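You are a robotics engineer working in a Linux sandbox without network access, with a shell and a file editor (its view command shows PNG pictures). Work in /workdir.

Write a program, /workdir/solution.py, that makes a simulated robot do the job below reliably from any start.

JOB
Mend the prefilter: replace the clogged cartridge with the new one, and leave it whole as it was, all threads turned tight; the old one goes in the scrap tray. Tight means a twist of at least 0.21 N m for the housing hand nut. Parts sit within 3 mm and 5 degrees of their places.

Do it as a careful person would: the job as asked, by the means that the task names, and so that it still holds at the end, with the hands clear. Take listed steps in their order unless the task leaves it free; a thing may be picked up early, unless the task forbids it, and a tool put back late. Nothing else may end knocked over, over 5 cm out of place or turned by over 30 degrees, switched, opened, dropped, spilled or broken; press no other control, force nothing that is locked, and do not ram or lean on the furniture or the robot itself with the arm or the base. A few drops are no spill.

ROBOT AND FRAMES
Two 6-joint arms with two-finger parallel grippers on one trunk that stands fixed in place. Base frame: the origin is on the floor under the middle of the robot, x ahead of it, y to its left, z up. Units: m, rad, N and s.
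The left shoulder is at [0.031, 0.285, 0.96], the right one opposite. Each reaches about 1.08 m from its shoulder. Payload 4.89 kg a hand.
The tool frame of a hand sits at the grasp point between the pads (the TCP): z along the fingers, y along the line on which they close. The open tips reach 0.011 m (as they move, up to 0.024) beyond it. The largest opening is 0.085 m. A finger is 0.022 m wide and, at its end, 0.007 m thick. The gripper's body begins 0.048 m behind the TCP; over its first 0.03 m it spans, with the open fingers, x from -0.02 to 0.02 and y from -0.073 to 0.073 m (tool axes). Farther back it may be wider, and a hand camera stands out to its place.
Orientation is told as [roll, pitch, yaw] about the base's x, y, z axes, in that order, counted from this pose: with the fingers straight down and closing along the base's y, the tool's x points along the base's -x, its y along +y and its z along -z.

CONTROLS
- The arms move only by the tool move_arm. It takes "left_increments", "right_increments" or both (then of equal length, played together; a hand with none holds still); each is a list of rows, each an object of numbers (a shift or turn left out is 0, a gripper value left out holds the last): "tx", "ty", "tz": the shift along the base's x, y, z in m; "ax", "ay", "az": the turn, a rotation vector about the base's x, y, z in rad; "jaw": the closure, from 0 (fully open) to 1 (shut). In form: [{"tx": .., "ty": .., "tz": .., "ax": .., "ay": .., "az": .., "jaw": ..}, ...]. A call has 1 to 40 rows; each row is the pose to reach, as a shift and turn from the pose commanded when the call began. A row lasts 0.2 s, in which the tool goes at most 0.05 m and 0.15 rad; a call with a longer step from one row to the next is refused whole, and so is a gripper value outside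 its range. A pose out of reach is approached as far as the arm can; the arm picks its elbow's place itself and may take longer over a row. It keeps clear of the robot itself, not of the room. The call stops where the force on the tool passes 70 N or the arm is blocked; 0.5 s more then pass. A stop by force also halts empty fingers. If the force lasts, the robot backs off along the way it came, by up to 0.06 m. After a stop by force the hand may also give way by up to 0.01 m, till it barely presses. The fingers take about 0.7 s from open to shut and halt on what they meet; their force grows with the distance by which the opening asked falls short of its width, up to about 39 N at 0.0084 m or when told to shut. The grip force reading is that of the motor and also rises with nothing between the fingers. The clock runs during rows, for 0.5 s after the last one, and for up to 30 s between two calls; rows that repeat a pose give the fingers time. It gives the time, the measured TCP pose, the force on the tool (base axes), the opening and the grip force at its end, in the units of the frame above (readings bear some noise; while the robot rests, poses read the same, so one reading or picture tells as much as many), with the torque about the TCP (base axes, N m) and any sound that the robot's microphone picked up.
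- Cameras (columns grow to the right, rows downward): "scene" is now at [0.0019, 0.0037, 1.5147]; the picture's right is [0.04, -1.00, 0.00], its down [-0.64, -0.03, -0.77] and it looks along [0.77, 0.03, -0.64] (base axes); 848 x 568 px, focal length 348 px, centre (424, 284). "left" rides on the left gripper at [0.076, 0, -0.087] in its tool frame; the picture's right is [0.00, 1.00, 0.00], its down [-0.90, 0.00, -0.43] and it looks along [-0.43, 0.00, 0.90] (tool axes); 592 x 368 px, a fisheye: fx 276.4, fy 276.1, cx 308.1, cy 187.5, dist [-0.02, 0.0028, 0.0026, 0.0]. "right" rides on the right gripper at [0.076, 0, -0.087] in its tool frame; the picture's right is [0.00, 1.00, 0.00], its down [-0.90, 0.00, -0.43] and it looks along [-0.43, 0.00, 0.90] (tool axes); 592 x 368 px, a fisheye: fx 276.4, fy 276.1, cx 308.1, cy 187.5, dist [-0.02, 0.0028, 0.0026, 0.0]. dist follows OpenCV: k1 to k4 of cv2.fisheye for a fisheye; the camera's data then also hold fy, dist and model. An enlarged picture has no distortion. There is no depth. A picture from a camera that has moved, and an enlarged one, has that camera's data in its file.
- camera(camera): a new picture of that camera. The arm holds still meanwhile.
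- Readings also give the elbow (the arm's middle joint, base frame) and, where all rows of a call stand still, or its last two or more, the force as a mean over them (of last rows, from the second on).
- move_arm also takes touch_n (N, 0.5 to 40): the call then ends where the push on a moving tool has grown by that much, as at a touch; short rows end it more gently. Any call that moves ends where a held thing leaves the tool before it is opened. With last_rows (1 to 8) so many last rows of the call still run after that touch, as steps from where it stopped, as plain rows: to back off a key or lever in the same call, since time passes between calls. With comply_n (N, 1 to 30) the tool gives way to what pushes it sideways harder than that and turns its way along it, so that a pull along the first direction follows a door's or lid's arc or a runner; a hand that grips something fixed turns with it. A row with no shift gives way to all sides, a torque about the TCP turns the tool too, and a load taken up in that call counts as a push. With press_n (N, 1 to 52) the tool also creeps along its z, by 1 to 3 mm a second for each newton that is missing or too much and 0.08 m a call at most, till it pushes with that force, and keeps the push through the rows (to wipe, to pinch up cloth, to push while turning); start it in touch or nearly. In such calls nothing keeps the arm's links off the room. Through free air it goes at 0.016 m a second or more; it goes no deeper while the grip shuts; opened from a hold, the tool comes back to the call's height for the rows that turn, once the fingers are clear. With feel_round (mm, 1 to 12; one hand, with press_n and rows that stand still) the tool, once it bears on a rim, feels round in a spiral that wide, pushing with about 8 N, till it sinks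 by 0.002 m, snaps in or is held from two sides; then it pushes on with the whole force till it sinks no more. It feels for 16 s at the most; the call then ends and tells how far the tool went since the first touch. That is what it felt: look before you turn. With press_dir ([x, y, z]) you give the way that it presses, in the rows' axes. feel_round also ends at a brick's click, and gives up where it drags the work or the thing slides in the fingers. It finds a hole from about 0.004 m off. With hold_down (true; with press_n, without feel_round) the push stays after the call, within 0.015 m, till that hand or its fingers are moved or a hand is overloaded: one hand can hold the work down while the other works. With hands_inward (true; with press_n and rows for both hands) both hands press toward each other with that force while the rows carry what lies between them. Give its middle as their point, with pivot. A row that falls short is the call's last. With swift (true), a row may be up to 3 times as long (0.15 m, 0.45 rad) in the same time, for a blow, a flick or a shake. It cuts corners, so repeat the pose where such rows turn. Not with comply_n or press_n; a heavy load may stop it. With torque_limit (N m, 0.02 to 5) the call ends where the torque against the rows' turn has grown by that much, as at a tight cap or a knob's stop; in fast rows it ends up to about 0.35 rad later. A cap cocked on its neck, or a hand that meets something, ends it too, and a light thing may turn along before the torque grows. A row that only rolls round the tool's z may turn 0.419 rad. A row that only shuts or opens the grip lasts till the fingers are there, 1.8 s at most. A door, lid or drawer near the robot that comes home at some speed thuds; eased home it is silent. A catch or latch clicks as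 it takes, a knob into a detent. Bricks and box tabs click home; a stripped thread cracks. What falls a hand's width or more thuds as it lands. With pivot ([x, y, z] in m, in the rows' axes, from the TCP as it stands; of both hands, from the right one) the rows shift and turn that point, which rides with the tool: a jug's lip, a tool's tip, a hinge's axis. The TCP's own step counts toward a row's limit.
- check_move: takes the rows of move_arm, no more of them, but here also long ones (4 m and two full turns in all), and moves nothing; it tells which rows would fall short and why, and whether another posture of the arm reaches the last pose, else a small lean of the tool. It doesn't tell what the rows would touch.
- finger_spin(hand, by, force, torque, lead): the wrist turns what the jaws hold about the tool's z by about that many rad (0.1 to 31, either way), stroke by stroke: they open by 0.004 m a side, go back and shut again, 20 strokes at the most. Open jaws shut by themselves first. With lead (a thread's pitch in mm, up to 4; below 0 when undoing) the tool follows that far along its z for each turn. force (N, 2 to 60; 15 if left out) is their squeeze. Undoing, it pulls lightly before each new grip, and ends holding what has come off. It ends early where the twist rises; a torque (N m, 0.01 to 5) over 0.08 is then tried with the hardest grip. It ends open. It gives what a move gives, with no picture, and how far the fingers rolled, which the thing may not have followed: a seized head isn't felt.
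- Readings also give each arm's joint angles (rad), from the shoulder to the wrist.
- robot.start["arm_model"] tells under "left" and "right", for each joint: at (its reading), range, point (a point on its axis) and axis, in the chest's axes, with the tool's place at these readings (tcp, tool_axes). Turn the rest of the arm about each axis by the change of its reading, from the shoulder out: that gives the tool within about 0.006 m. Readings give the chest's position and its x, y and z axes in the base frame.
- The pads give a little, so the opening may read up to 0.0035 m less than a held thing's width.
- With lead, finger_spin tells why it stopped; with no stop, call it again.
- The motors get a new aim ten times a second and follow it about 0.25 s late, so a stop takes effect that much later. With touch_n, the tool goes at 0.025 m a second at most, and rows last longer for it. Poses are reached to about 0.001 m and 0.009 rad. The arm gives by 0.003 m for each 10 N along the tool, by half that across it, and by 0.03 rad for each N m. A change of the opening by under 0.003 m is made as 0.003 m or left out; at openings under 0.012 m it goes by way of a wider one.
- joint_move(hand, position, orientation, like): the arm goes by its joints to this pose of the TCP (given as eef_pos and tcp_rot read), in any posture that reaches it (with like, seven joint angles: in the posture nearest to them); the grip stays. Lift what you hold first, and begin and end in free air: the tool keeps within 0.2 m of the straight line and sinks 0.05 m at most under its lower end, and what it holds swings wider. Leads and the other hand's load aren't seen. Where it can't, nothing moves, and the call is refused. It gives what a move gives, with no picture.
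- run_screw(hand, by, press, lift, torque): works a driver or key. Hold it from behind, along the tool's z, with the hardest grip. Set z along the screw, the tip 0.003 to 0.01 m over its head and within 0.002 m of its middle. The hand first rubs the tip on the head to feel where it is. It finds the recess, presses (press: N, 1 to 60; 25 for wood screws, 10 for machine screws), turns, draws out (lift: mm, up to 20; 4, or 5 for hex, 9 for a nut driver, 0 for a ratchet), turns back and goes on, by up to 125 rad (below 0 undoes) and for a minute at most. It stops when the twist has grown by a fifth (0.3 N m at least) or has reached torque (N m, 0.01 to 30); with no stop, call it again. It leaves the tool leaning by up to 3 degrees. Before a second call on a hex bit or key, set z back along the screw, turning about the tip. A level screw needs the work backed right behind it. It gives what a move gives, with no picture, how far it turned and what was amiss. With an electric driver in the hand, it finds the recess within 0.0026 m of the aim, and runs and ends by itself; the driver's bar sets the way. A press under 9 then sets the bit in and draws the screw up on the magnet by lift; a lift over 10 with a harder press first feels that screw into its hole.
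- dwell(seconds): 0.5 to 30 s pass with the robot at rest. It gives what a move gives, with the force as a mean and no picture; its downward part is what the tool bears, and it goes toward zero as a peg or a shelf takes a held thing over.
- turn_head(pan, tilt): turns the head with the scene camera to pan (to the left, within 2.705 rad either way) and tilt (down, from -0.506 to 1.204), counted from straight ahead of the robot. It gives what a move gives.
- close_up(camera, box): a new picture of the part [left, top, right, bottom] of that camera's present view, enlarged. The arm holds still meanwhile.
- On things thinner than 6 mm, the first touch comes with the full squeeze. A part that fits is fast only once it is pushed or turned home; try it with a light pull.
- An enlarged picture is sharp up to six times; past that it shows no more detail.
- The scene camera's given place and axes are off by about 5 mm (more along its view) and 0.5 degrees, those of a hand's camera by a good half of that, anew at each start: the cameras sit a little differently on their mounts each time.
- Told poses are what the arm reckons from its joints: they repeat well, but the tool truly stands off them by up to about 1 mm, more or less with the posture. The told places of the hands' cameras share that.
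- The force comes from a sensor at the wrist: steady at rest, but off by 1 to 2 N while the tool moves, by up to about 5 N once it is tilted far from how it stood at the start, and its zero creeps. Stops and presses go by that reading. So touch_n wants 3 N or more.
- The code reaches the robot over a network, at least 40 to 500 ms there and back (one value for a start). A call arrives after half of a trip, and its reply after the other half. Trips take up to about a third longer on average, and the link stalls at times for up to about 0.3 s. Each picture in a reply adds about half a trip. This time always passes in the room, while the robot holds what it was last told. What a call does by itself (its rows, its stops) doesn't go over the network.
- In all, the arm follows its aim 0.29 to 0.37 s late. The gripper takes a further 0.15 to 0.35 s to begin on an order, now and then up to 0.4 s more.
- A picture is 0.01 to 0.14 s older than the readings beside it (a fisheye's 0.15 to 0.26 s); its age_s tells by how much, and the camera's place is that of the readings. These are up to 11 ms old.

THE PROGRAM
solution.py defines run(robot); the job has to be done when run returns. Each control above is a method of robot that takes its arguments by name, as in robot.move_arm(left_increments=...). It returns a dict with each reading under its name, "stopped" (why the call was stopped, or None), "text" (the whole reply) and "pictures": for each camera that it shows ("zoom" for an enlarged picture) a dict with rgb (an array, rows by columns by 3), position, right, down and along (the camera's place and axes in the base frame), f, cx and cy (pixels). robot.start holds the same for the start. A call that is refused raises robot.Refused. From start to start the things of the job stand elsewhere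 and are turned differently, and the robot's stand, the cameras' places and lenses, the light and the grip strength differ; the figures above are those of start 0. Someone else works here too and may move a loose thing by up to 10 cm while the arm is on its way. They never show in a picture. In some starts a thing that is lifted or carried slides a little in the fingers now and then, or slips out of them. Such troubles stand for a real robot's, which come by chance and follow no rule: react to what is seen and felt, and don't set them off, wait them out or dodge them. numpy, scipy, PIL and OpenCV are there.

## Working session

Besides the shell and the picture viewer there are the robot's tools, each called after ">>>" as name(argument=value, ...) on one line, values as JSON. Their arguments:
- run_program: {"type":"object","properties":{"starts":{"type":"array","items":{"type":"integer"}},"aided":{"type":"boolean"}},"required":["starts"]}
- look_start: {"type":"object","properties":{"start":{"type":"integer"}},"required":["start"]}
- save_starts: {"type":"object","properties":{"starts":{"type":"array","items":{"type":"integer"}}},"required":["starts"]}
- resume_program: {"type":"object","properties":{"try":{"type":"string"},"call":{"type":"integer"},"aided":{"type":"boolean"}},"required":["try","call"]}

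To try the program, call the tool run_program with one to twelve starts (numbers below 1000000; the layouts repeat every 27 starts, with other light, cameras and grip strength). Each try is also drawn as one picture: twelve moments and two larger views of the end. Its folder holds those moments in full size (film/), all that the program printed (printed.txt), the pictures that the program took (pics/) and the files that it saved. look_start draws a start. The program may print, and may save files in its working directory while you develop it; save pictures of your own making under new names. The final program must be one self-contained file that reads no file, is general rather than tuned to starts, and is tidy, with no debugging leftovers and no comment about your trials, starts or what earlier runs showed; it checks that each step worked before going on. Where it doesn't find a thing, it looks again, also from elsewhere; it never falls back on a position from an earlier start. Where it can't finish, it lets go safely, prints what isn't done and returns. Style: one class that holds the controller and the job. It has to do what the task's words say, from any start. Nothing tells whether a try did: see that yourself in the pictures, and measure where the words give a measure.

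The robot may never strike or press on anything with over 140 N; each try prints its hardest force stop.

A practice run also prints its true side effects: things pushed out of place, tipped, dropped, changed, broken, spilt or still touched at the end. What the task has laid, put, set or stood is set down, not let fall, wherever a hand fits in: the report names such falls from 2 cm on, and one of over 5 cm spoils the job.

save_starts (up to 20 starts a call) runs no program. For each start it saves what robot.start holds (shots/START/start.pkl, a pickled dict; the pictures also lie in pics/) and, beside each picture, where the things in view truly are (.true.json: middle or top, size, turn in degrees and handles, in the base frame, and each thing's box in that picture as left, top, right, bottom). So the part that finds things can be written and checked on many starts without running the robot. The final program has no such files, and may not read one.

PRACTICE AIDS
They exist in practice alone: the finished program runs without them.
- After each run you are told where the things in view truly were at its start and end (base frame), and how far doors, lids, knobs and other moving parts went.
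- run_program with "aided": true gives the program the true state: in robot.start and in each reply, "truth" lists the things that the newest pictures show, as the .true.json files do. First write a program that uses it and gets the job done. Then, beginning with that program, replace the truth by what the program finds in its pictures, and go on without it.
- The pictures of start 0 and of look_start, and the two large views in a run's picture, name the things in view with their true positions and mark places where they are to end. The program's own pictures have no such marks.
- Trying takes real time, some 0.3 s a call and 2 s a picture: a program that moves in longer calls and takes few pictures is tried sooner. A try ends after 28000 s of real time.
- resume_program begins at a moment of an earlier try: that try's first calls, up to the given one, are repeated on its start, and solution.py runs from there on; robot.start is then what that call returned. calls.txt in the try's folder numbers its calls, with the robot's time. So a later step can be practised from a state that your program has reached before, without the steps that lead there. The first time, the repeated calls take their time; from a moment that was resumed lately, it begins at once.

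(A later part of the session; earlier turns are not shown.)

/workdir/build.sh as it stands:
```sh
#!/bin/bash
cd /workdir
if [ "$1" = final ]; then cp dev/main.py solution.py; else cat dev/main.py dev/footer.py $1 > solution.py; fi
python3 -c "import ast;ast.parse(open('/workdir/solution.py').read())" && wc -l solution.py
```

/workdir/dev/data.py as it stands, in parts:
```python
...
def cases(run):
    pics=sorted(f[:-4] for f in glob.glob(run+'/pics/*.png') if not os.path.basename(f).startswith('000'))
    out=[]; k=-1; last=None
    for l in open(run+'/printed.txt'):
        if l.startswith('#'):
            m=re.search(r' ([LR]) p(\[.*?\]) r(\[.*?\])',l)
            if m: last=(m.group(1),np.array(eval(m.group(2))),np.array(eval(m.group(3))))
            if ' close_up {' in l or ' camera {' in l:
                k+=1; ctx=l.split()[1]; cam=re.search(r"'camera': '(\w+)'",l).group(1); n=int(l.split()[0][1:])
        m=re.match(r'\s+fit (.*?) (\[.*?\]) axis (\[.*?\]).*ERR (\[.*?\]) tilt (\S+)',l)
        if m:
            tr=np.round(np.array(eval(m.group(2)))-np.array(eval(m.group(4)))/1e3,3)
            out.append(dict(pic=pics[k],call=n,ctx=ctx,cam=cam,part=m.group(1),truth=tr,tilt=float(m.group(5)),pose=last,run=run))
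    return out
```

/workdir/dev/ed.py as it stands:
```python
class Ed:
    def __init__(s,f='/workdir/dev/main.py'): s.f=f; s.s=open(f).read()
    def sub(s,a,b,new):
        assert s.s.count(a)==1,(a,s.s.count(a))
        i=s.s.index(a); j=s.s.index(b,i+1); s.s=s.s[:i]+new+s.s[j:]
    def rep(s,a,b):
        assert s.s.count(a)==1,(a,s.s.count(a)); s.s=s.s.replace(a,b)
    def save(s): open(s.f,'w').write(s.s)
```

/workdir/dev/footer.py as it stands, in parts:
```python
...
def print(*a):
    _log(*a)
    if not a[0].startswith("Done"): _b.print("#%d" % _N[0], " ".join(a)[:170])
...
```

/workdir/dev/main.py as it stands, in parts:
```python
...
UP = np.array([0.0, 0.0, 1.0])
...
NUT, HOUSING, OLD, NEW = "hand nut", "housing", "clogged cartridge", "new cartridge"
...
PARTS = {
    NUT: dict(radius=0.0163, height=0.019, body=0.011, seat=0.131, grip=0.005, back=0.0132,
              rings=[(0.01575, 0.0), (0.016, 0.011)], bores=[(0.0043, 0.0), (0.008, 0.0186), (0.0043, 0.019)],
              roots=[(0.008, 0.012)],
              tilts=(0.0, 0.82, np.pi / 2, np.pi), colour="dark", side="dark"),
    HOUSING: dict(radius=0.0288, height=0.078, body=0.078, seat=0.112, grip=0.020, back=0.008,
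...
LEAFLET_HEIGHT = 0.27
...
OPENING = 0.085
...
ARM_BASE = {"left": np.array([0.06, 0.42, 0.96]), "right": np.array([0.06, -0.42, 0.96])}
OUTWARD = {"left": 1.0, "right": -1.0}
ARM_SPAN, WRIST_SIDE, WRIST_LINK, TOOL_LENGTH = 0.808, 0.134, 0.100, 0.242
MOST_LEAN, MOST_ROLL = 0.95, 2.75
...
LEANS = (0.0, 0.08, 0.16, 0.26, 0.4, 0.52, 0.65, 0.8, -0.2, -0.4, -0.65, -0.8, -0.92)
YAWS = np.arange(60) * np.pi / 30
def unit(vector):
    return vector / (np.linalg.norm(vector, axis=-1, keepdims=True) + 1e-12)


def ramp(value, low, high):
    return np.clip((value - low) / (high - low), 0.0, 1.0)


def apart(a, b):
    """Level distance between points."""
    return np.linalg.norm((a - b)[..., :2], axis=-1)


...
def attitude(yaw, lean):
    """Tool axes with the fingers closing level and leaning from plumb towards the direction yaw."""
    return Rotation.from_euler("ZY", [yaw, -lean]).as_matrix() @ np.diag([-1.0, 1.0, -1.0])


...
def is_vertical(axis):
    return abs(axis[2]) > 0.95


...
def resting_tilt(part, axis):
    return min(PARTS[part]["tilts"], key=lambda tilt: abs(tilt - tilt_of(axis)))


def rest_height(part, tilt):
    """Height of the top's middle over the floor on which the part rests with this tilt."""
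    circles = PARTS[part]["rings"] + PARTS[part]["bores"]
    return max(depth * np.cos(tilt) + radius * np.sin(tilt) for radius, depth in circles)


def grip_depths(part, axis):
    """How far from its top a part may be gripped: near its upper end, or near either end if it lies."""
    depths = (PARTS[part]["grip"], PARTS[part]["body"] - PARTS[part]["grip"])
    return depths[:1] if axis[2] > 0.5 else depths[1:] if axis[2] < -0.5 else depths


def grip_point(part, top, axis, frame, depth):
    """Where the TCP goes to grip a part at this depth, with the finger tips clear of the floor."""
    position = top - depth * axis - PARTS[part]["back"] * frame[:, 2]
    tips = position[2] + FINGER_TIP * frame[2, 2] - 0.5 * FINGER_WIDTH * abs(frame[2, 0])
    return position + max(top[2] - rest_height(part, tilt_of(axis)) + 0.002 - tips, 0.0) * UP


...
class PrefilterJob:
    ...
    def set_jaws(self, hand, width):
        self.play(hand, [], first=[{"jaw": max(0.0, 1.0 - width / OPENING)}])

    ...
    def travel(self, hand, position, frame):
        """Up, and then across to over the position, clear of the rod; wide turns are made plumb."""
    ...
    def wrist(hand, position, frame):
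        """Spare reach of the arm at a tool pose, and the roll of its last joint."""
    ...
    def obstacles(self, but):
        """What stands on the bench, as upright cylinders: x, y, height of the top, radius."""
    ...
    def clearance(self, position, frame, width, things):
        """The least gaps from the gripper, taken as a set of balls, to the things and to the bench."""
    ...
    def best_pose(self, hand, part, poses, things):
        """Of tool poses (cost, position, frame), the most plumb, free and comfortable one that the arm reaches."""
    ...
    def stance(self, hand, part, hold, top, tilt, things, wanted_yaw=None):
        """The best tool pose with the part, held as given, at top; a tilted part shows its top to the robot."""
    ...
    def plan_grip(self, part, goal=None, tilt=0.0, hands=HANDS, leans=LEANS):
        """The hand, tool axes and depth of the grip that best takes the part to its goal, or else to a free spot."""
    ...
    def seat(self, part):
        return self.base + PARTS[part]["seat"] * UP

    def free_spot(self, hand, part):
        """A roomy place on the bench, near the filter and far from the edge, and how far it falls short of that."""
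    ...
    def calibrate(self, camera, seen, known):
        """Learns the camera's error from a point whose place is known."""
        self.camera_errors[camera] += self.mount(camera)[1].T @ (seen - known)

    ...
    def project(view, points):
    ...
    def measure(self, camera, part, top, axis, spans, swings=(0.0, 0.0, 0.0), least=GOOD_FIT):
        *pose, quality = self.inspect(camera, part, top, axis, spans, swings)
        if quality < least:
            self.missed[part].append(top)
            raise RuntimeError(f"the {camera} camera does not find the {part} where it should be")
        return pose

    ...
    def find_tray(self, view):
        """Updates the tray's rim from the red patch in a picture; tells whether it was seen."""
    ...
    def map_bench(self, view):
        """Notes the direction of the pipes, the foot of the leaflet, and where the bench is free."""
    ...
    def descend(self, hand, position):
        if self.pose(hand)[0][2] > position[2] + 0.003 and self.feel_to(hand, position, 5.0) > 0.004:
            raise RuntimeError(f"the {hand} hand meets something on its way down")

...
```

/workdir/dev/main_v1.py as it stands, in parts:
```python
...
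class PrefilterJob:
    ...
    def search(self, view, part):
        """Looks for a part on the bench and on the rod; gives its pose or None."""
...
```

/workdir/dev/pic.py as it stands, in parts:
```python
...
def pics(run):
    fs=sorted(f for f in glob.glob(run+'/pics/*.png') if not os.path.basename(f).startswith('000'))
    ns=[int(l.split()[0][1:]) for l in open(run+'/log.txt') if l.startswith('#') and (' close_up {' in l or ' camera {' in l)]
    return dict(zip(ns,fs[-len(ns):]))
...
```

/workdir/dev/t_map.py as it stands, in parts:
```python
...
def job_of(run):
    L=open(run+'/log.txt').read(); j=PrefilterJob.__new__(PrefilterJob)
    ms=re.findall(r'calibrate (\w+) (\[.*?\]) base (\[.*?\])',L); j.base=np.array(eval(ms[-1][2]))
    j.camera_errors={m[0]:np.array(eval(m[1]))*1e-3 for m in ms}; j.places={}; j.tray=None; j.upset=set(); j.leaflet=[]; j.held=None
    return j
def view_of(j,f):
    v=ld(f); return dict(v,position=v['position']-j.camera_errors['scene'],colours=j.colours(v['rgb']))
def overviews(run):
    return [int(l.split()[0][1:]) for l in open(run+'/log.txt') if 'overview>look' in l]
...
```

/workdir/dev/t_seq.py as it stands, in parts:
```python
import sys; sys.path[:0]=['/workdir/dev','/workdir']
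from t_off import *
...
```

View /workdir/v/a.png

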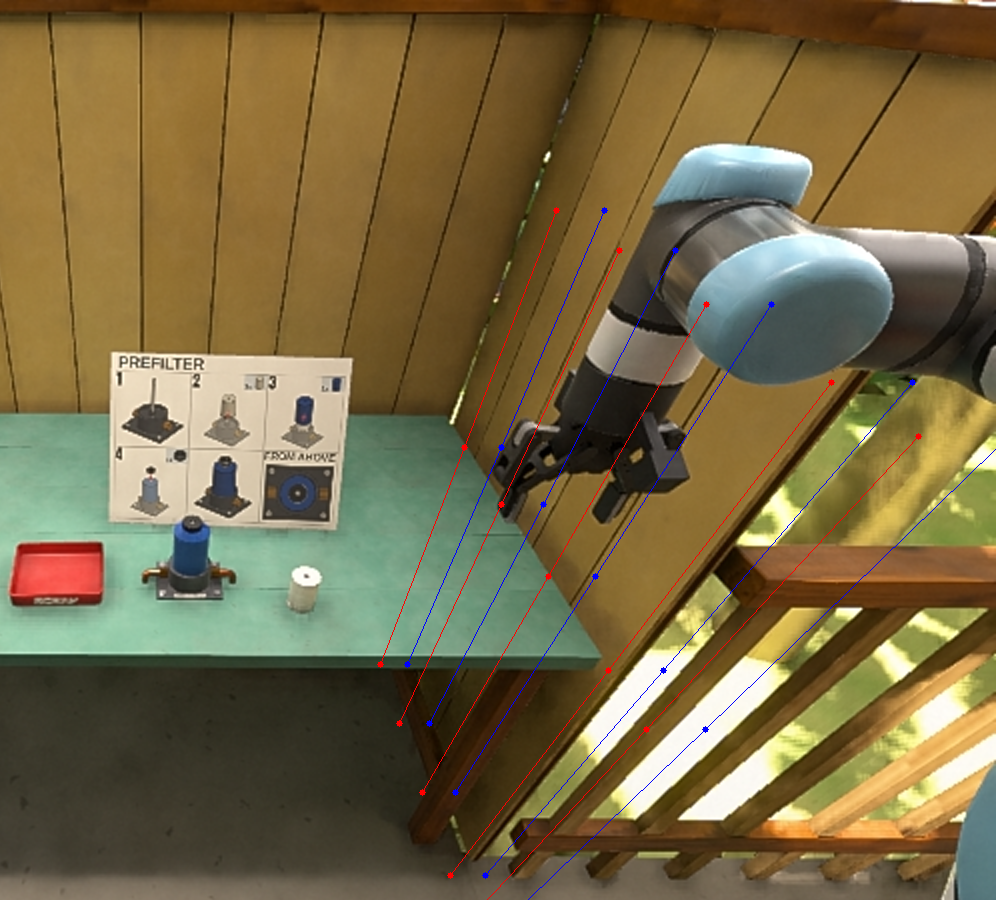

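```bash
cd /workdir && cat > /tmp/links.py <<'E'
import sys; sys.path[:0]=['/workdir/dev']
import re,glob
from main import *
def links(hand,position,frame):
    centre = position - TOOL_LENGTH * frame[:, 2] - ARM_BASE[hand]
    heading = np.arctan2(centre[1], centre[0]) + OUTWARD[hand] * np.arcsin(WRIST_SIDE / np.hypot(*centre[:2]))
    normal = np.array([-np.sin(heading), np.cos(heading), 0.0])
    link = unit(np.cross(frame[:, 2], normal))
    joint = centre - WRIST_LINK * link - (centre @ normal) * normal
    return ARM_BASE[hand]+np.array([centre,centre-WRIST_LINK*link,joint])
free=[]
for f in sorted(glob.glob('/workdir/runs/01[678]*/log.txt')+glob.glob('/workdir/runs/03*/log.txt')):
    s=open(f).read(); b=re.findall(r'base (\[.*?\])',s)
    if not b: continue
    b=np.array(eval(b[-1]))
    for l in s.split('\n'):
        m=re.search(r' ([LR]) p(\[.*?\]) r(\[.*?\])',l)
        if not m: continue
        P=links('left' if m[1]=='L' else 'right',np.array(eval(m[2])),Rotation.from_euler('xyz',eval(m[3])).as_matrix()@attitude(0,0))-b
        if 'leant' in l: print(f[-16:-8],l[:5],np.round(P,3).tolist(),l[l.index('leant')-14:][:45])
        elif m[1]=='R': 
            k=P[:,1].argmin()
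            if P[k,0]>-0.24: free.append((round(P[k,1],3),round(P[k,0],3),f[-16:-8]))
print(sorted(set(free))[:25])
E
python3 /tmp/links.py; cat dev/t_seq.py
```

```text
_start39 #367  [[-0.093, -0.608, 0.466], [-0.177, -0.555, 0.466], [-0.249, -0.669, 0.466]] e right wrist leant on something,up to 79 N']
_start39 #368  [[-0.077, -0.584, 0.481], [-0.164, -0.534, 0.479], [-0.23, -0.651, 0.479]] right forearm leant on something,up to 21 N']
_start39 #369  [[-0.087, -0.582, 0.479], [-0.174, -0.532, 0.478], [-0.241, -0.648, 0.478]] right forearm leant on something,up to 60 N',
start124 #400  [[-0.092, -0.125, 0.193], [-0.159, -0.079, 0.134], [-0.083, 0.031, 0.134]]  left forearm leant on something,up to 14 N']
start124 #402  [[-0.092, -0.124, 0.191], [-0.159, -0.078, 0.133], [-0.084, 0.032, 0.133]]  left forearm leant on something,up to 11 N']
start124 #403  [[-0.09, -0.122, 0.193], [-0.158, -0.077, 0.135], [-0.082, 0.034, 0.135]]  left forearm leant on something,up to 15 N']
start124 #404  [[-0.091, -0.121, 0.193], [-0.158, -0.076, 0.135], [-0.083, 0.035, 0.135]]  left forearm leant on something,up to 16 N']
start124 #405  [[-0.091, -0.123, 0.193], [-0.158, -0.077, 0.135], [-0.083, 0.034, 0.135]]  left forearm leant on something,up to 14 N']
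start124 #406  [[-0.09, -0.123, 0.206], [-0.158, -0.077, 0.148], [-0.083, 0.034, 0.148]]  left forearm leant on something,up to 11 N']
start134 #353  [[0.078, -0.504, 0.4], [-0.014, -0.477, 0.426], [-0.051, -0.606, 0.426]] right forearm leant on something,up to 31 N']
start134 #354  [[0.06, -0.368, 0.442], [-0.039, -0.357, 0.442], [-0.054, -0.49, 0.442]] right forearm leant on something,up to 6 N']
start134 #365  [[0.091, -0.503, 0.393], [-0.002, -0.477, 0.42], [-0.038, -0.606, 0.42]] right forearm leant on something,up to 34 N']
start134 #366  [[0.071, -0.368, 0.437], [-0.028, -0.356, 0.437], [-0.044, -0.49, 0.437]] right forearm leant on something,up to 16 N']
start134 #377  [[0.101, -0.503, 0.388], [0.008, -0.477, 0.415], [-0.028, -0.606, 0.415]] right forearm leant on something,up to 55 N',
start134 #378  [[0.081, -0.366, 0.434], [-0.018, -0.355, 0.433], [-0.033, -0.488, 0.433]] right forearm leant on something,up to 12 N',
start134 #389  [[0.081, -0.503, 0.4], [-0.012, -0.477, 0.426], [-0.048, -0.606, 0.426]] right forearm leant on something,up to 33 N',
start134 #401  [[0.077, -0.503, 0.4], [-0.016, -0.477, 0.426], [-0.052, -0.606, 0.426]] right forearm leant on something,up to 36 N',
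[(np.float64(-0.589), np.float64(-0.185), '_start39'), (np.float64(-0.589), np.float64(-0.183), '_start39'), (np.float64(-0.522), np.float64(-0.075), 'start134'), (np.float64(-0.521), np.float64(-0.076), 'start134'), (np.float64(-0.521), np.float64(-0.075), 'start134'), (np.float64(-0.521), np.float64(-0.074), 'start134'), (np.float64(-0.52), np.float64(-0.076), 'start134'), (np.float64(-0.52), np.float64(-0.075), 'start134'), (np.float64(-0.519), np.float64(-0.073), 'start134'), (np.float64(-0.518), np.float64(-0.073), 'start134'), (np.float64(-0.498), np.float64(-0.208), 'start124'), (np.float64(-0.498), np.float64(-0.207), 'start124'), (np.float64(-0.497), np.float64(-0.207), 'start124'), (np.float64(-0.491), np.float64(-0.055), 'start134'), (np.float64(-0.491), np.float64(-0.054), 'start134'), (np.float64(-0.491), np.float64(-0.053), 'start134'), (np.float64(-0.491), np.float64(-0.052), 'start134'), (np.float64(-0.489), np.float64(-0.054), 'start134'), (np.float64(-0.489), np.float64(-0.029), 'start134'), (np.float64(-0.489), np.float64(-0.028), 'start134'), (np.float64(-0.489), np.float64(-0.027), 'start134'), (np.float64(-0.489), np.float64(-0.026), 'start134'), (np.float64(-0.488), np.float64(-0.042), 'start134'), (np.float64(-0.488), np.float64(-0.029), 'start134'), (np.float64(-0.488), np.float64(-0.026), 'start134')]
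import sys; sys.path[:0]=['/workdir/dev','/workdir']
from t_off import *
def go(i):
    j,o,c=setup(i); out=[i]
    for part,leans in ((NUT,[0.]),(HOUSING,LEANS)):
        p=j.plan_grip(part,leans=leans); out.append(d(p))
        spot=j.free_spot(p[0],part)[0]; j.places[part]=(spot+rest_height(part,0)*UP,UP)
        # shrink room round the parked part
        pts,room,inl=j.bench; j.bench=(pts,np.minimum(room,np.maximum(apart(pts,spot)-PARTS[part]['radius'],0)),inl)
        out.append(np.round(spot-j.base,2)[:2].tolist())
    fl=j.tray.mean(0)+(TRAY_FLOOR-TRAY_RIM)*UP+rest_height(OLD,0)*UP
    out.append(d(j.plan_grip(OLD,fl))); j.places[OLD]=(fl,UP)
    for part,leans in ((NEW,LEANS),(HOUSING,LEANS),(NUT,[0.])):
        out.append(d(j.plan_grip(part,j.seat(part),leans=leans))); j.places[part]=(j.seat(part),UP)
    return out
for i in range(int(sys.argv[1]),27,2): print(*go(i),flush=True)
```

```bash
cd /workdir && cp dev/main.py dev/main_v8.py && python3 - <<'E'
import sys; sys.path.insert(0,'dev')
from ed import Ed
e=Ed()
# ---- constants
e.rep('''LEAFLET_HEIGHT = 0.27
''','''LEAFLET_HEIGHT, LEAFLET_SLOPE = 0.27, 0.5
''')
e.rep('''MOST_ASIDE = 0.52       # the wrist stays this near the filter, and so off the walls
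''','''WRIST_RADII = (0.06, 0.06, 0.075)
MOST_ASIDE = 0.54       # the wrist joints stay this near the filter, and so off the walls
''')
e.rep('''from scipy.spatial.transform import Rotation
''','''from scipy.spatial.transform import Rotation
from scipy.stats import siegelslopes
''')
# ---- grips
e.sub('''def grip_depths(part, axis):''','''def grip_point(''','''def grips(part, axis):
    """The tool's yaws and the depth from the top for each way to grip a part: round its mantle, or by its ends."""
    spec = PARTS[part]
    depths = (spec["grip"], spec["body"] - spec["grip"])
    depths = depths[:1] if axis[2] > 0.5 else depths[1:] if axis[2] < -0.5 else depths
    if is_vertical(axis):
        return [(YAWS, depths[0])]
    heading = np.arctan2(axis[1], axis[0])
    ways = [([heading + turn], depth) for turn in (0.0, np.pi) for depth in depths]
    if abs(axis[2]) < 0.2:
        ways += [([heading + turn], spec["height"] / 2) for turn in (np.pi / 2, -np.pi / 2)]
    return ways


''')
e.rep('''def open_width(part):
    return 2 * PARTS[part]["radius"] + 0.018
''','''def by_ends(axis):
    """Whether the fingers close on the end faces of a part that has this axis in the tool's axes."""
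    return abs(axis[1]) > 0.7


def grip_width(part, axis):
    return PARTS[part]["height"] if by_ends(axis) else 2 * PARTS[part]["radius"]


def open_width(part, axis):
    return min(grip_width(part, axis) + 0.018, OPENING)
''')
# ---- travel
e.rep('''        if abs(turn) > 1.5:
            shares''','''        if abs(turn) > 1.5:
            here[1] = self.base[1] + np.clip(here[1] - self.base[1], 0.16 - MOST_ASIDE, MOST_ASIDE - 0.16)
            shares''')
e.rep('''        """Spare reach of the arm at a tool pose, and the roll of its last joint."""
''','''        """Spare reach of the arm at a tool pose, the roll of its last joint, and where its three wrist joints are."""
''')
e.rep('''        return ARM_SPAN - np.linalg.norm(joint), np.arctan2(link @ -frame[:, 1], link @ -frame[:, 0])
''','''        joints = ARM_BASE[hand] + [centre, centre - WRIST_LINK * link, joint]
        return ARM_SPAN - np.linalg.norm(joint), np.arctan2(link @ -frame[:, 1], link @ -frame[:, 0]), joints
''')
e.rep('''        things += [(point + LEAFLET_HEIGHT * UP, 0.005) for point in self.leaflet]
''','''        for height in np.geomspace(0.01, LEAFLET_HEIGHT, 10):
            things += [(foot + [LEAFLET_SLOPE * height, 0.0, height], 0.003) for foot in self.leaflet]
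''')
e.rep('''    def clearance(self, position, frame, width, things):
        """The least gaps from the gripper, taken as a set of balls, to the things and to the bench."""
''','''    def clearance(self, position, frame, width, joints, things):
        """The least gaps from the gripper and the wrist, taken as a set of balls, to the things and to the bench."""
''')
e.rep('''        centres = position + balls[:, :3] @ frame.T
''','''        centres, radii = np.vstack([position + balls[:, :3] @ frame.T, joints]), np.r_[balls[:, 3], WRIST_RADII]
''')
e.rep('''        return (np.hypot(beside, above) - balls[:, 3:]).min(), (centres[:, 2] - balls[:, 3]).min() - self.base[2]
''','''        return (np.hypot(beside, above).min(1) - radii).min(), (centres[:, 2] - radii).min() - self.base[2]
''')
e.rep('''    def best_pose(self, hand, part, poses, things):
''','''    def best_pose(self, hand, part, poses, width, things):
''')
e.rep('''            if lean > MOST_LEAN or abs(position[1] - TOOL_LENGTH * frame[1, 2] - self.base[1]) > MOST_ASIDE:
                continue
            spare, roll = self.wrist(hand, position, frame)
''','''            spare, roll, joints = self.wrist(hand, position, frame)
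            if lean > MOST_LEAN or np.abs(joints[:, 1] - self.base[1]).max() > MOST_ASIDE:
                continue
''')
e.rep('''self.clearance(position, frame, open_width(part), things)''','''self.clearance(position, frame, width, joints, things)''')
e.rep('''        lean = np.arctan2(-axis[0], -axis[2])
        poses = []
        for frame in (attitude(yaw, lean + turn) for yaw in YAWS for turn in {tilt, -tilt}):
''','''        if by_ends(axis):
            leans = (0.0, 0.4, -0.4) if tilt == np.pi / 2 else ()
        else:
            leans = {np.arctan2(-axis[0], -axis[2]) + turn for turn in (tilt, -tilt)}
        poses = []
        for frame in itertools.starmap(attitude, itertools.product(YAWS, leans)):
''')
e.rep('''        return self.best_pose(hand, part, poses, things)

''','''        return self.best_pose(hand, part, poses, open_width(part, axis), things)

''')
e.rep('''        choices = [YAWS] if is_vertical(axis) else np.arctan2(axis[1], axis[0]) + np.array([[0.0], [np.pi]])
''','')
e.rep('''            for lean, yaws, depth in itertools.product(leans, choices, grip_depths(part, axis)):
''','''            for lean, (yaws, depth) in itertools.product(leans, grips(part, axis)):
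''')
e.rep('''                cost, position, frame = self.best_pose(hand, part, poses, things)
''','''                cost, position, frame = self.best_pose(hand, part, poses, open_width(part, frames[0].T @ axis), things)
''')
e.rep('''        drawback += 10 * (apart(points, self.base) > MOST_ASIDE - 0.1)
''','''        drawback += 10 * (apart(points, self.base) > MOST_ASIDE - 0.14)
''')
e.rep('''        hand, part = self.held[:2]
        if abs(self.readings[hand + "_grip_width"] - 2 * PARTS[part]["radius"] + 0.0015) > 0.004:
''','''        hand, part, _, axis = self.held
        if abs(self.readings[hand + "_grip_width"] - grip_width(part, axis) + 0.0015) > 0.004:
''')
e.rep('''        self.set_jaws(hand, open_width(part))
        self.travel(''','''        self.set_jaws(hand, open_width(part, frame.T @ axis))
        self.travel(''')
e.rep('''        hold = (hand, part, frame.T @ (top - position) * [1, 0, 1], unit(frame.T @ axis * [1, 0, 1]))
''','''        point, axis = frame.T @ (top - position), frame.T @ axis
        axis = unit(axis * ([0, 1, 0] if by_ends(axis) else [1, 0, 1]))  # the fingers square it and centre it
        point[1] = axis[1] * PARTS[part]["height"] / 2
        hold = (hand, part, point, axis)
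''')
e.rep('''        hand, part = self.held[:2]
        self.set_jaws(hand, open_width(part))
        self.held = None
''','''        hand, part, _, axis = self.held
        self.set_jaws(hand, open_width(part, axis))
        self.held = None
''')
# ---- glare
e.rep('''        not_green = ramp(red - tint, 0.08, 0.16)
''','''        not_green = ramp(red - tint, 0.08, 0.16)
        if level > 225:  # an overexposed bench pales to white, but unlike the leaflet it bears no print
            blank = (not_green < 0.5) | (rgb[..., 1] > 250) & (blue - red > -0.015)
            not_green *= 1 - cv2.morphologyEx(blank.astype(np.uint8), cv2.MORPH_OPEN, np.ones((31, 31)))
''')
# ---- leaflet foot
e.rep('''        self.leaflet = [points[column.argmax(), k] for k, column in enumerate(paper.T) if k % 5 == 0 and column.any()]
''','''        feet = np.array([points[column.argmax(), k] for k, column in enumerate(paper.T) if k % 5 == 0 and column.any()])
        if len(feet) > 10:
            feet[:, 0] = np.polyval(siegelslopes(feet[:, 0], feet[:, 1]), feet[:, 1])
            self.leaflet = feet
''')
# ---- second hand
e.rep('''        """Shows the housing, whose place is known by now, to the camera of the other hand."""
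''','''        """Shows the filter, whose place is known by now, to the other hand's camera: from above, then close by."""
''')
e.rep('''            self.travel(hand, self.base, frame)
            seen = self.measure(hand, HOUSING, self.seat(HOUSING), UP, (0.008, 0.008, 0.008))[0]
            self.calibrate(hand, seen, self.seat(HOUSING))
''','''            self.travel(hand, self.base, frame)
            for part, gap in ((HOUSING, 0.07), (NUT, 0.03)):
                self.descend(hand, self.seat(part) + gap * UP)
                seen = self.measure(hand, part, self.seat(part), UP, (0.008, 0.008, 0.008))[0]
                self.calibrate(hand, seen, self.seat(part))
''')
e.save()
E
awk 'length>120 {print FILENAME": "FNR": "length}' dev/main.py; ./build.sh; python3 dev/t_map.py 031_start134:133 031_start127:154 018_start106; cat dev/t_off.py
```

```text
1213 solution.py
import sys; sys.path[:0]=['/workdir/dev','/workdir']
from main import *
from col import load
import time,main; main.GOOD_FIT=0.25
class Fake:
    def __init__(s,st): s.start=st
    def camera(s,camera): return dict(pictures={camera:s.start['pictures'][camera]})
    def close_up(s,camera,box):
        v=s.start['pictures'][camera]; l,t,r,b=box; k=min(848/(r-l),568/(b-t))
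        im=cv2.resize(v['rgb'][t:b,l:r],None,fx=k,fy=k,interpolation=cv2.INTER_CUBIC)
        return dict(pictures={'zoom':dict(v,rgb=im,f=v['f']*k,cx=(v['cx']-l)*k,cy=(v['cy']-t)*k)})
def d(p):
    if not p: return None
    h,f=p[:2]; return h[0],round(float(np.arctan2(-f[0,1],f[1,1])),2),round(float(np.arcsin(f[2,0]*-1)),2)
def setup(i):
    s,th=load(i); j=PrefilterJob(Fake(s))
    H=np.array(th['filter housing']['centre']); H[2]=.852
    o=j.spot_filter()
    j.base=H-.112*UP
    j.places={p:(j.seat(p),UP) for p in (OLD,HOUSING,NUT)}
    v=j.overview(); j.map_bench(v); j.find_tray(v); c=j.search_bench('scene',v,NEW)
    C=np.array(th['new cartridge']['centre']); C[2]=.804
    j.places[NEW]=(C,UP)
    return j,o is not None and np.round((o-H)*1e3),c and np.round((c[0]-C)*1e3)
if __name__=='__main__':
  for i in range(0,27,int(sys.argv[1])):
    j,o,c=setup(i); t0=time.time()
    p=j.plan_grip(NUT,leans=[0.]); q=j.plan_grip(HOUSING)
    print(i,o,c,'nut',d(p),np.round(j.free_spot(p[0],NUT)-j.base,2)[:2],'hous',d(q),np.round(j.free_spot(q[0],HOUSING)-j.base,2)[:2],'old',d(j.plan_grip(OLD,j.tray.mean(0)+.04*UP)),'new',d(j.plan_grip(NEW,j.seat(NEW))),round(time.time()-t0,1))
```

View /workdir/v/a.png

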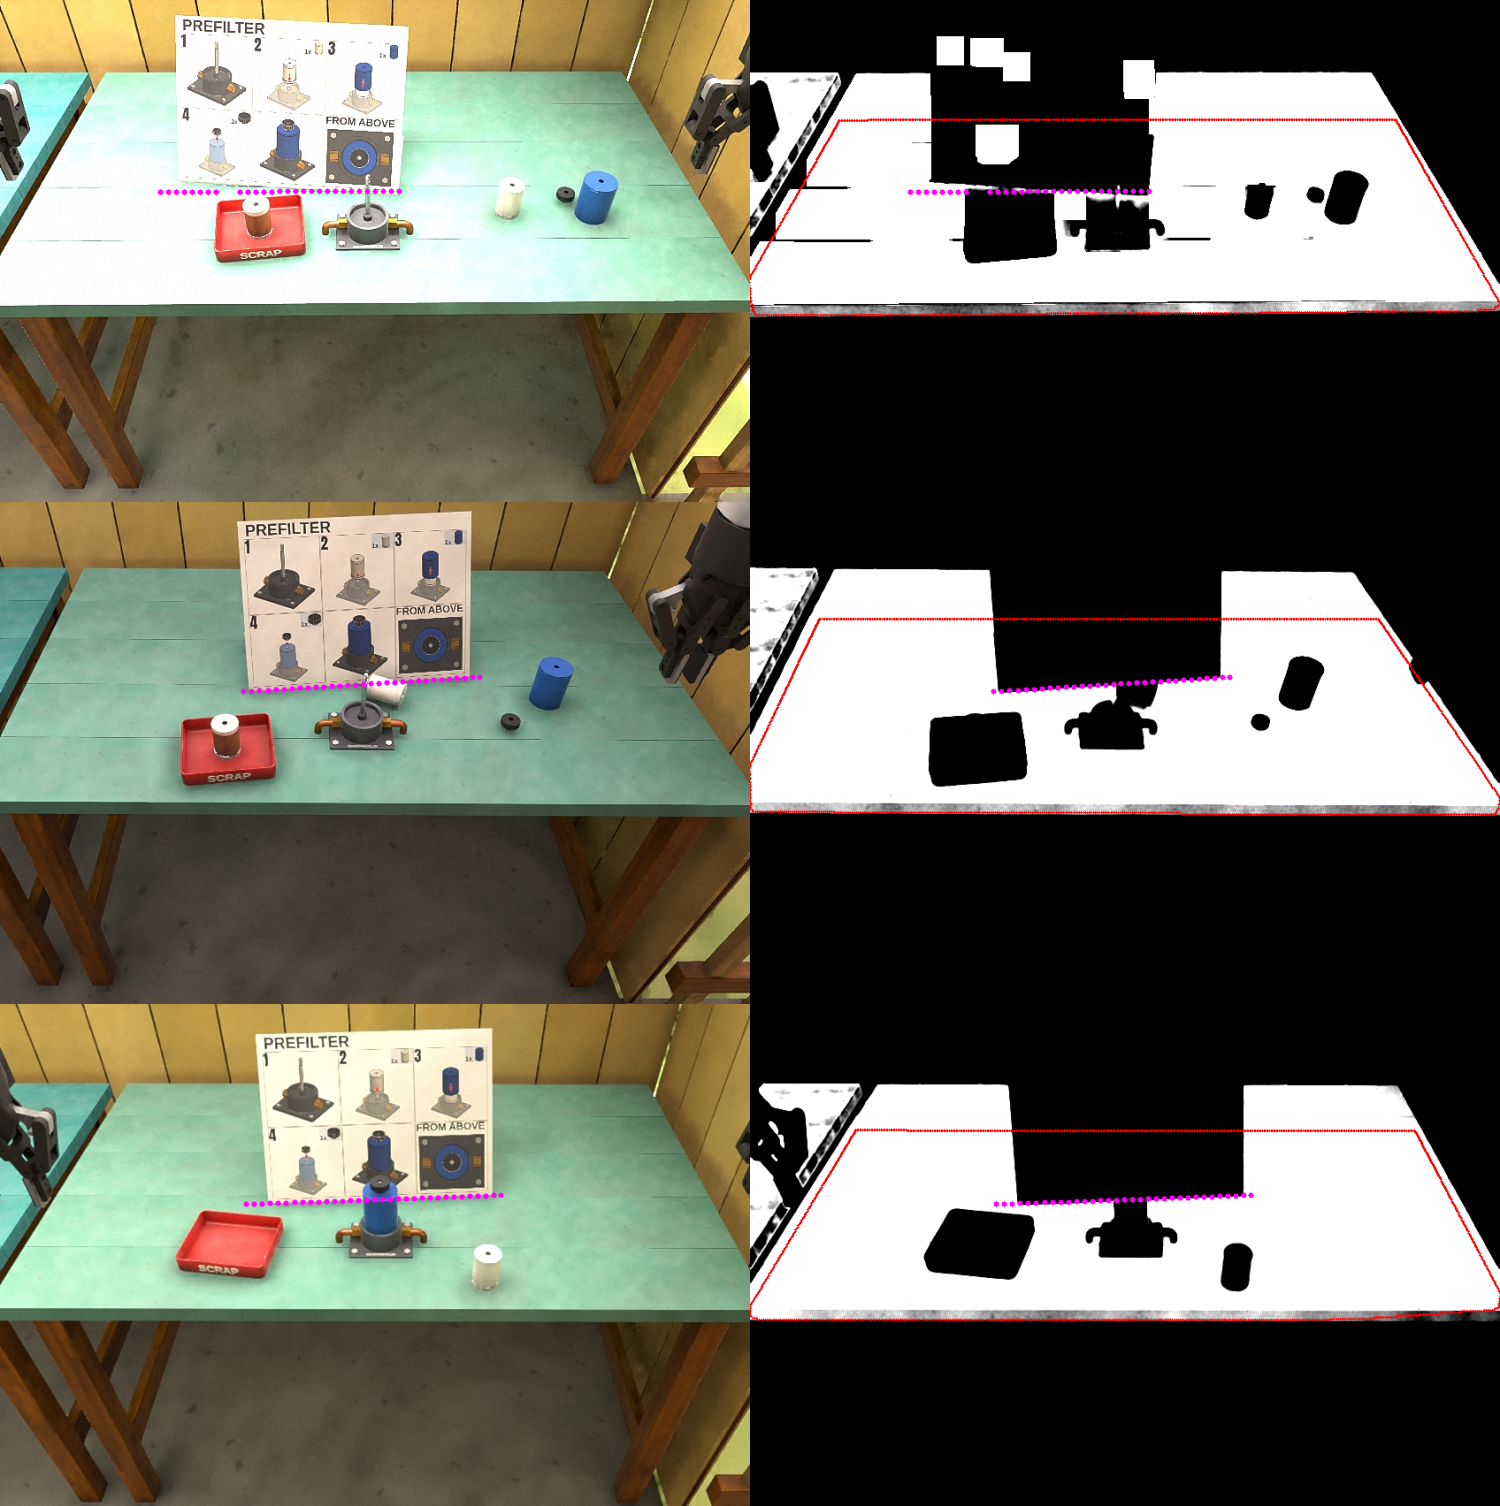

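```bash
cd /workdir && python3 - <<'E'
import sys; sys.path.insert(0,'dev')
from ed import Ed
e=Ed()
e.rep('''            feet[:, 0] = np.polyval(siegelslopes(feet[:, 0], feet[:, 1]), feet[:, 1])
            self.leaflet = feet
''','''            line = np.polyval(siegelslopes(feet[:, 0], feet[:, 1]), feet[:, 1])
            self.leaflet = np.c_[line, feet[:, 1:]][feet[:, 0] < line + 0.04]
''')
e.save()
E
cat > dev/t_mc.py <<'E'
"""t_mc.py module seed n: can a part fallen at random be brought back by the planner?"""
import sys,importlib,time; sys.path[:0]=['/workdir/dev']
import t_map; from t_map import *
M=importlib.import_module(sys.argv[1]); rng=np.random.default_rng(int(sys.argv[2]))
runs=sorted(glob.glob('runs/018*')+glob.glob('runs/030*'))
def setup(run):
    j0=job_of(run); v=view_of(j0,pics(run)[overviews(run)[-2]])
    j=M.PrefilterJob.__new__(M.PrefilterJob); j.__dict__.update(j0.__dict__); j.map_bench(v); j.find_tray(v); j0.map_bench(v); j0.find_tray(v)
    return j,j0
def free(j0,part,top,axis):
    s=PARTS[part]; things=j0.obstacles(part); things=things[things[:,2]<j0.base[2]+0.045]
    pts=top-np.linspace(0,s['height'],7)[:,None]*axis
    if is_vertical(axis): return (apart(top,things[:,:3])-things[:,3]*np.where(things[:,3]>.07,.8,1)).min()-s['radius']
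    side=unit(np.cross(axis,UP)); P=np.vstack([pts+k*s['radius']*side for k in (-1,-.5,0,.5,1)])
    return (apart(P[:,None],things[:,:3])-things[:,3]*np.where(things[:,3]>.07,.8,1)).min()
def recover(j,part):
    for n in range(5):
        top,axis=j.places[part]; rt=M.resting_tilt(part,axis)
        if rt==0 and j.plan_grip(part,j.seat(part),leans=[0.] if part==NUT else LEANS): return n
        for tilt in PARTS[part]['tilts']:
            plan=j.plan_grip(part,tilt=tilt)
            if plan or tilt==rt: break
        if not plan: return -1-n
        hand,frame,depth=plan; pos=M.grip_point(part,top,axis,frame,depth); hold=(frame.T@(top-pos),frame.T@axis)
        goal=j.free_spot(hand,part)[0]+rest_height(part,tilt)*UP
        _,pos,frame=j.stance(hand,part,hold,goal,tilt,j.obstacles(part))
        j.places[part]=(pos+frame@hold[0],frame@hold[1])
    return -9
for k in range(int(sys.argv[3])):
    run=runs[rng.integers(len(runs))]; j,j0=setup(run); part=[NEW,HOUSING,NUT][k%3]; s=PARTS[part]
    tilt=rng.choice([np.pi/2]*3+[np.pi]) if part!=NUT else rng.choice([0,.82,.82,np.pi,np.pi,np.pi/2])
    tight=rng.random()<0.5
    while True:
        yaw=rng.uniform(0,2*np.pi); axis=np.array([np.sin(tilt)*np.cos(yaw),np.sin(tilt)*np.sin(yaw),np.cos(tilt)])
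        top=j.base+[rng.uniform(-.13,.22),rng.uniform(-.42,.3),rest_height(part,tilt)]
        behind=any(abs(top[1]-f[1])<.01 and top[0]>f[0] for f in j0.leaflet)
        g=free(j0,part,top,axis)
        if not behind and g>-0.002 and (g<0.003 or not tight): break
    j.places={part:(top,axis)}; t0=time.time(); r=recover(j,part)
    print(k,run[-3:],part,'tilt %.1f'%tilt,'yaw %.1f'%yaw,np.round(top-j.base,2)[:2],np.round(j.base[:2],2),'gap %.3f'%g,'->',r,'%.0fs'%(time.time()-t0),flush=True)
E
(timeout 560 python3 dev/t_mc.py main 1 90 > /tmp/mc_new.txt 2>&1 &  timeout 560 python3 dev/t_mc.py main_v8 1 90 > /tmp/mc_old.txt 2>&1; wait); wc -l /tmp/mc_*.txt; grep -c -- "-> -" /tmp/mc_*.txt; grep -- "-> -" /tmp/mc_new.txt; tail -3 /tmp/mc_new.txt
```

```text
   90 /tmp/mc_new.txt
   90 /tmp/mc_old.txt
  180 total
/tmp/mc_new.txt:27
/tmp/mc_old.txt:34
3 102 new cartridge tilt 1.6 yaw 4.7 [-0.08  0.17] [0.85 0.04] gap -0.002 -> -1 0s
11 111 hand nut tilt 3.1 yaw 1.3 [0.22 0.13] [ 0.85 -0.06] gap -0.001 -> -1 1s
20 101 hand nut tilt 3.1 yaw 1.3 [0.07 0.14] [ 0.85 -0.06] gap -0.002 -> -9 3s
25 117 housing tilt 1.6 yaw 5.0 [ 0.22 -0.08] [0.85 0.04] gap 0.043 -> -1 0s
26 121 hand nut tilt 0.8 yaw 2.3 [-0.09 -0.04] [0.85 0.09] gap 0.019 -> -1 0s
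29 121 hand nut tilt 1.6 yaw 4.4 [-0.07  0.18] [0.85 0.09] gap -0.002 -> -1 0s
32 103 hand nut tilt 0.8 yaw 2.0 [ 0.21 -0.14] [ 0.75 -0.06] gap 0.004 -> -1 0s
35 104 hand nut tilt 0.8 yaw 5.0 [0.03 0.22] [ 0.85 -0.06] gap -0.002 -> -9 2s
36 103 new cartridge tilt 1.6 yaw 6.2 [-0.01 -0.08] [ 0.75 -0.06] gap -0.000 -> -1 0s
38 104 hand nut tilt 0.8 yaw 4.0 [0.1  0.19] [ 0.85 -0.06] gap -0.002 -> -1 0s
44 121 hand nut tilt 0.8 yaw 3.8 [0.07 0.17] [0.85 0.09] gap -0.000 -> -1 0s
45 103 new cartridge tilt 1.6 yaw 2.3 [0.04 0.27] [ 0.75 -0.06] gap -0.001 -> -1 0s
48 100 new cartridge tilt 1.6 yaw 3.9 [-0.08  0.16] [ 0.8  -0.11] gap -0.001 -> -1 0s
50 106 hand nut tilt 0.0 yaw 4.7 [ 0.11 -0.1 ] [0.85 0.04] gap 0.000 -> -9 2s
53 108 hand nut tilt 0.0 yaw 2.8 [0.08 0.23] [ 0.85 -0.01] gap -0.001 -> -9 2s
54 115 new cartridge tilt 1.6 yaw 3.7 [0.2  0.23] [ 0.75 -0.06] gap -0.001 -> -1 0s
56 108 hand nut tilt 0.8 yaw 2.0 [-0.05  0.27] [ 0.85 -0.01] gap -0.000 -> -1 0s
57 118 new cartridge tilt 1.6 yaw 2.4 [0.11 0.01] [ 0.8  -0.11] gap 0.000 -> -1 0s
65 111 hand nut tilt 3.1 yaw 3.9 [ 0.17 -0.17] [ 0.85 -0.06] gap 0.074 -> -9 2s
68 103 hand nut tilt 1.6 yaw 5.6 [-0.07  0.  ] [ 0.75 -0.06] gap 0.001 -> -1 0s
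70 110 housing tilt 1.6 yaw 3.4 [0.21 0.11] [0.85 0.09] gap -0.001 -> -1 0s
71 123 hand nut tilt 3.1 yaw 0.1 [0.03 0.07] [ 0.8  -0.01] gap 0.002 -> -1 2s
74 119 hand nut tilt 0.8 yaw 2.2 [ 0.07 -0.02] [0.8  0.04] gap -0.001 -> -1 0s
77 108 hand nut tilt 0.8 yaw 1.0 [0.07 0.24] [ 0.85 -0.01] gap -0.001 -> -1 0s
78 113 new cartridge tilt 1.6 yaw 5.8 [0.04 0.28] [0.85 0.09] gap -0.001 -> -1 0s
85 108 housing tilt 1.6 yaw 3.5 [0.19 0.16] [ 0.85 -0.01] gap 0.044 -> -1 0s
89 113 hand nut tilt 0.8 yaw 1.1 [ 0.04 -0.06] [0.85 0.09] gap 0.000 -> -1 0s
87 111 new cartridge tilt 3.1 yaw 0.5 [-0.07  0.03] [ 0.85 -0.06] gap -0.001 -> 2 2s
88 123 housing tilt 3.1 yaw 6.3 [ 0.22 -0.31] [ 0.8  -0.01] gap 0.190 -> 2 2s
89 113 hand nut tilt 0.8 yaw 1.1 [ 0.04 -0.06] [0.85 0.09] gap 0.000 -> -1 0s
```

```bash
cd /workdir && grep -- "-> -9" /tmp/mc_old.txt; (python3 dev/t_seq.py 0 > /tmp/s0.txt & python3 dev/t_seq.py 1 > /tmp/s1.txt; wait); sort -n /tmp/s0.txt /tmp/s1.txt | cut -c1-170
```

```text
20 101 hand nut tilt 3.1 yaw 1.3 [0.07 0.14] [ 0.85 -0.06] gap -0.002 -> -9 3s
35 104 hand nut tilt 0.8 yaw 5.0 [0.03 0.22] [ 0.85 -0.06] gap -0.002 -> -9 1s
50 106 hand nut tilt 0.0 yaw 4.7 [ 0.11 -0.1 ] [0.85 0.04] gap 0.000 -> -9 2s
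53 108 hand nut tilt 0.0 yaw 2.8 [0.08 0.23] [ 0.85 -0.01] gap -0.001 -> -9 2s
65 111 hand nut tilt 3.1 yaw 3.9 [ 0.17 -0.17] [ 0.85 -0.06] gap 0.074 -> -9 2s
0 ('r', 0.31, -0.0) [0.02, -0.25] ('r', 0.31, 0.08) [0.04, -0.34] ('l', -0.31, 0.08) ('r', 0.1, 0.08) ('r', -0.1, 0.08) ('r', -0.0, -0.0)
1 ('r', 0.31, -0.0) [0.03, -0.14] ('r', 0.31, -0.0) [0.02, -0.27] ('l', -0.42, -0.0) ('r', 0.52, -0.0) ('r', -0.0, -0.0) ('r', 0.1, -0.0)
2 ('l', -0.21, -0.0) [0.04, 0.36] ('l', -0.21, -0.0) [-0.06, 0.14] ('l', -0.21, 0.08) ('r', 0.21, 0.4) ('l', -0.1, -0.0) ('l', 0.21, -0.0)
3 ('r', 0.31, -0.0) [0.01, -0.15] ('r', 0.31, 0.08) [0.01, -0.24] ('l', -0.42, 0.16) ('r', 0.21, -0.0) ('r', -0.0, 0.08) ('r', 0.1, -0.0)
4 ('r', 0.31, -0.0) [0.06, -0.12] ('r', 0.31, -0.0) [0.02, -0.29] ('l', -0.42, -0.0) ('r', -0.0, -0.0) ('r', -0.1, -0.0) ('r', 0.1, -0.0)
5 ('l', -0.21, -0.0) [-0.07, -0.09] ('l', -0.21, -0.0) [-0.08, 0.0] ('l', -0.21, -0.0) ('l', -0.1, -0.0) ('l', -0.31, -0.0) ('l', 0.21, -0.0)
6 ('r', 0.42, -0.0) [0.08, -0.11] ('r', 0.42, -0.0) [0.03, -0.19] ('l', -0.42, -0.0) ('r', 0.42, -0.0) ('r', 0.1, -0.0) ('r', 0.21, -0.0)
7 ('r', 0.31, -0.0) [0.02, -0.24] ('r', 0.31, -0.0) [0.12, -0.26] ('l', -0.42, -0.0) ('r', 0.1, -0.0) ('r', -0.0, -0.0) ('r', -0.0, -0.0)
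8 ('l', -0.31, -0.0) [0.05, 0.13] ('l', -0.31, -0.0) [-0.07, 0.12] ('l', -0.31, -0.0) ('l', -0.52, -0.0) ('l', -0.21, -0.0) ('l', -0.21, -0.0)
9 ('l', -0.31, -0.0) [0.04, 0.31] ('l', -0.31, 0.08) [0.04, 0.4] ('l', -0.31, 0.08) ('r', 0.21, 0.16) ('l', 0.21, 0.08) ('l', 0.1, -0.0)
10 ('r', 0.21, -0.0) [0.07, -0.14] ('r', 0.21, -0.0) [0.02, -0.23] ('r', 0.21, 0.16) ('r', 0.1, -0.0) ('r', -0.1, -0.0) ('r', -0.0, -0.0)
11 ('l', -0.31, -0.0) [0.09, 0.33] ('l', -0.31, -0.0) [0.02, 0.4] ('l', -0.31, -0.0) ('l', -0.52, -0.0) ('l', 0.21, -0.0) ('l', 0.1, -0.0)
12 ('r', 0.31, -0.0) [0.05, -0.13] ('r', 0.31, -0.0) [0.04, -0.3] ('l', -0.42, 0.08) ('r', -0.0, -0.0) ('r', -0.1, -0.0) ('r', 0.1, -0.0)
13 ('l', -0.21, -0.0) [0.02, 0.13] ('l', -0.21, -0.0) [-0.05, 0.11] ('l', -0.21, -0.0) ('l', -0.94, 0.08) ('l', -0.1, -0.0) ('l', -0.94, -0.0)
14 ('r', 0.21, -0.0) [0.07, -0.13] ('r', 0.21, -0.0) [0.04, -0.22] ('r', 0.21, 0.08) ('r', 0.1, -0.0) ('r', -0.1, -0.0) ('r', 0.1, -0.0)
15 ('r', 0.31, -0.0) [0.07, -0.23] ('r', 0.31, -0.0) [0.01, -0.31] ('l', -0.42, 0.08) ('r', 0.21, -0.0) ('r', -0.0, -0.0) ('r', 0.1, -0.0)
16 ('r', 0.31, -0.0) [0.05, -0.12] ('r', 0.31, -0.0) [0.06, -0.3] ('l', -0.42, 0.08) ('r', 0.1, -0.0) ('r', -0.1, -0.0) ('r', 0.1, -0.0)
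17 ('l', -0.31, -0.0) [0.03, 0.38] ('l', -0.31, 0.08) [-0.09, -0.07] ('l', -0.31, 0.08) ('r', 0.21, 0.26) ('l', -0.42, 0.08) ('l', 0.21, -0.0)
18 ('r', 0.31, -0.0) [0.02, -0.16] ('r', 0.31, 0.08) [0.04, -0.36] ('l', -0.42, 0.16) ('r', -0.0, -0.0) ('r', -0.21, 0.08) ('r', 0.1, -0.0)
19 ('r', 0.21, -0.0) [0.04, -0.26] ('r', 0.21, -0.0) [0.08, -0.35] ('r', 0.21, 0.08) ('r', -0.0, -0.0) ('r', -0.21, -0.0) ('r', -0.1, -0.0)
20 ('r', 0.31, -0.0) [0.0, -0.26] ('r', 0.31, 0.08) [0.04, -0.34] ('l', -0.42, 0.16) ('r', 0.1, -0.0) ('r', -0.1, 0.08) ('r', -0.0, -0.0)
21 ('l', -0.31, -0.0) [-0.0, 0.12] ('l', -0.31, 0.08) [0.03, 0.4] ('l', -0.31, 0.08) ('r', 0.1, 0.16) ('l', 0.21, 0.08) ('l', -0.63, -0.0)
22 ('r', 0.31, -0.0) [0.04, -0.14] ('r', 0.31, -0.0) [0.11, -0.2] ('l', -0.42, -0.0) ('r', 0.1, -0.0) ('r', -0.0, -0.0) ('r', 0.1, -0.0)
23 ('r', 0.31, -0.0) [0.03, -0.25] ('r', 0.31, 0.08) [0.02, -0.34] ('l', -0.42, 0.16) ('r', 0.1, -0.0) ('r', -0.1, 0.08) ('r', -0.0, -0.0)
24 ('r', 0.31, -0.0) [0.04, -0.24] ('r', 0.31, -0.0) [0.08, -0.32] ('l', -0.42, -0.0) ('r', 0.21, -0.0) ('r', -0.1, -0.0) ('r', -0.0, -0.0)
25 ('l', -0.31, -0.0) [0.0, 0.13] ('l', -0.31, 0.08) [-0.09, 0.11] ('l', -0.31, 0.08) ('l', -0.52, 0.16) ('l', -0.21, 0.08) ('l', -0.84, -0.0)
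26 ('r', 0.31, -0.0) [0.03, -0.15] ('r', 0.31, -0.0) [0.02, -0.35] ('l', -0.42, -0.0) ('r', -0.0, -0.0) ('r', -0.1, -0.0) ('r', 0.21, -0.0)
```

```bash
cd /workdir && python3 - <<'E'
import sys; sys.path[:0]=['/workdir/dev']
from t_map import *
run='runs/031_start134'; j=job_of(run); v=view_of(j,pics(run)[134]); im=v['rgb'].copy()
for (a,b,z),col in (((0.05,0.06,0.0),(255,0,0)),((0.05,0.06,0.01),(0,0,255))):
    P=j.base+np.array([[a,b,z],[a,-b,z],[-a,-b,z],[-a,b,z]]); cv2.polylines(im,[j.project(v,P).astype(int)],True,col,1)
for s in (-1,1):
    for d in (0.048,0.062,0.076,0.087): cv2.circle(im,tuple(map(int,j.project(v,j.base+[0,s*d,0.036]))),3,(255,0,255),-1)
Image.fromarray(im).save('v/a.png')
E
grep -n "Done" runs/030_start112/log.txt | head -5; sed -n '/Done: put the clogged/,+1p' runs/030_start112/log.txt | cut -c1-100; sed -n '/Done: take the housing/,+3p' runs/030_start112/log.txt | cut -c1-100
```

```text
27:Done: find the filter
42:Done: check the second hand's camera
103:Done: undo the hand nut
141:Done: take the housing off
200:Done: put the clogged cartridge in the scrap tray
Done: put the clogged cartridge in the scrap tray
#133  viewpoints>overview>look close_up {'camera': 'scene','box': [207,242,693,389]}
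Done: take the housing off
#102 249.6 travel>rise>go R p[0.7715,-0.3243,0.9234] r[0.003,0.009,-0.098] F[-0.4,0.0,-0.1] Tz0.0 w0
#103 252.9 rest>travel>go R p[0.51,-0.3904,1.1199] r[0.004,-0.003,-0.007] F[0.2,0.4,-0.6] Tz0.01 w0.
#104  viewpoints>overview>look close_up {'camera': 'scene','box': [207,242,693,389]}
```

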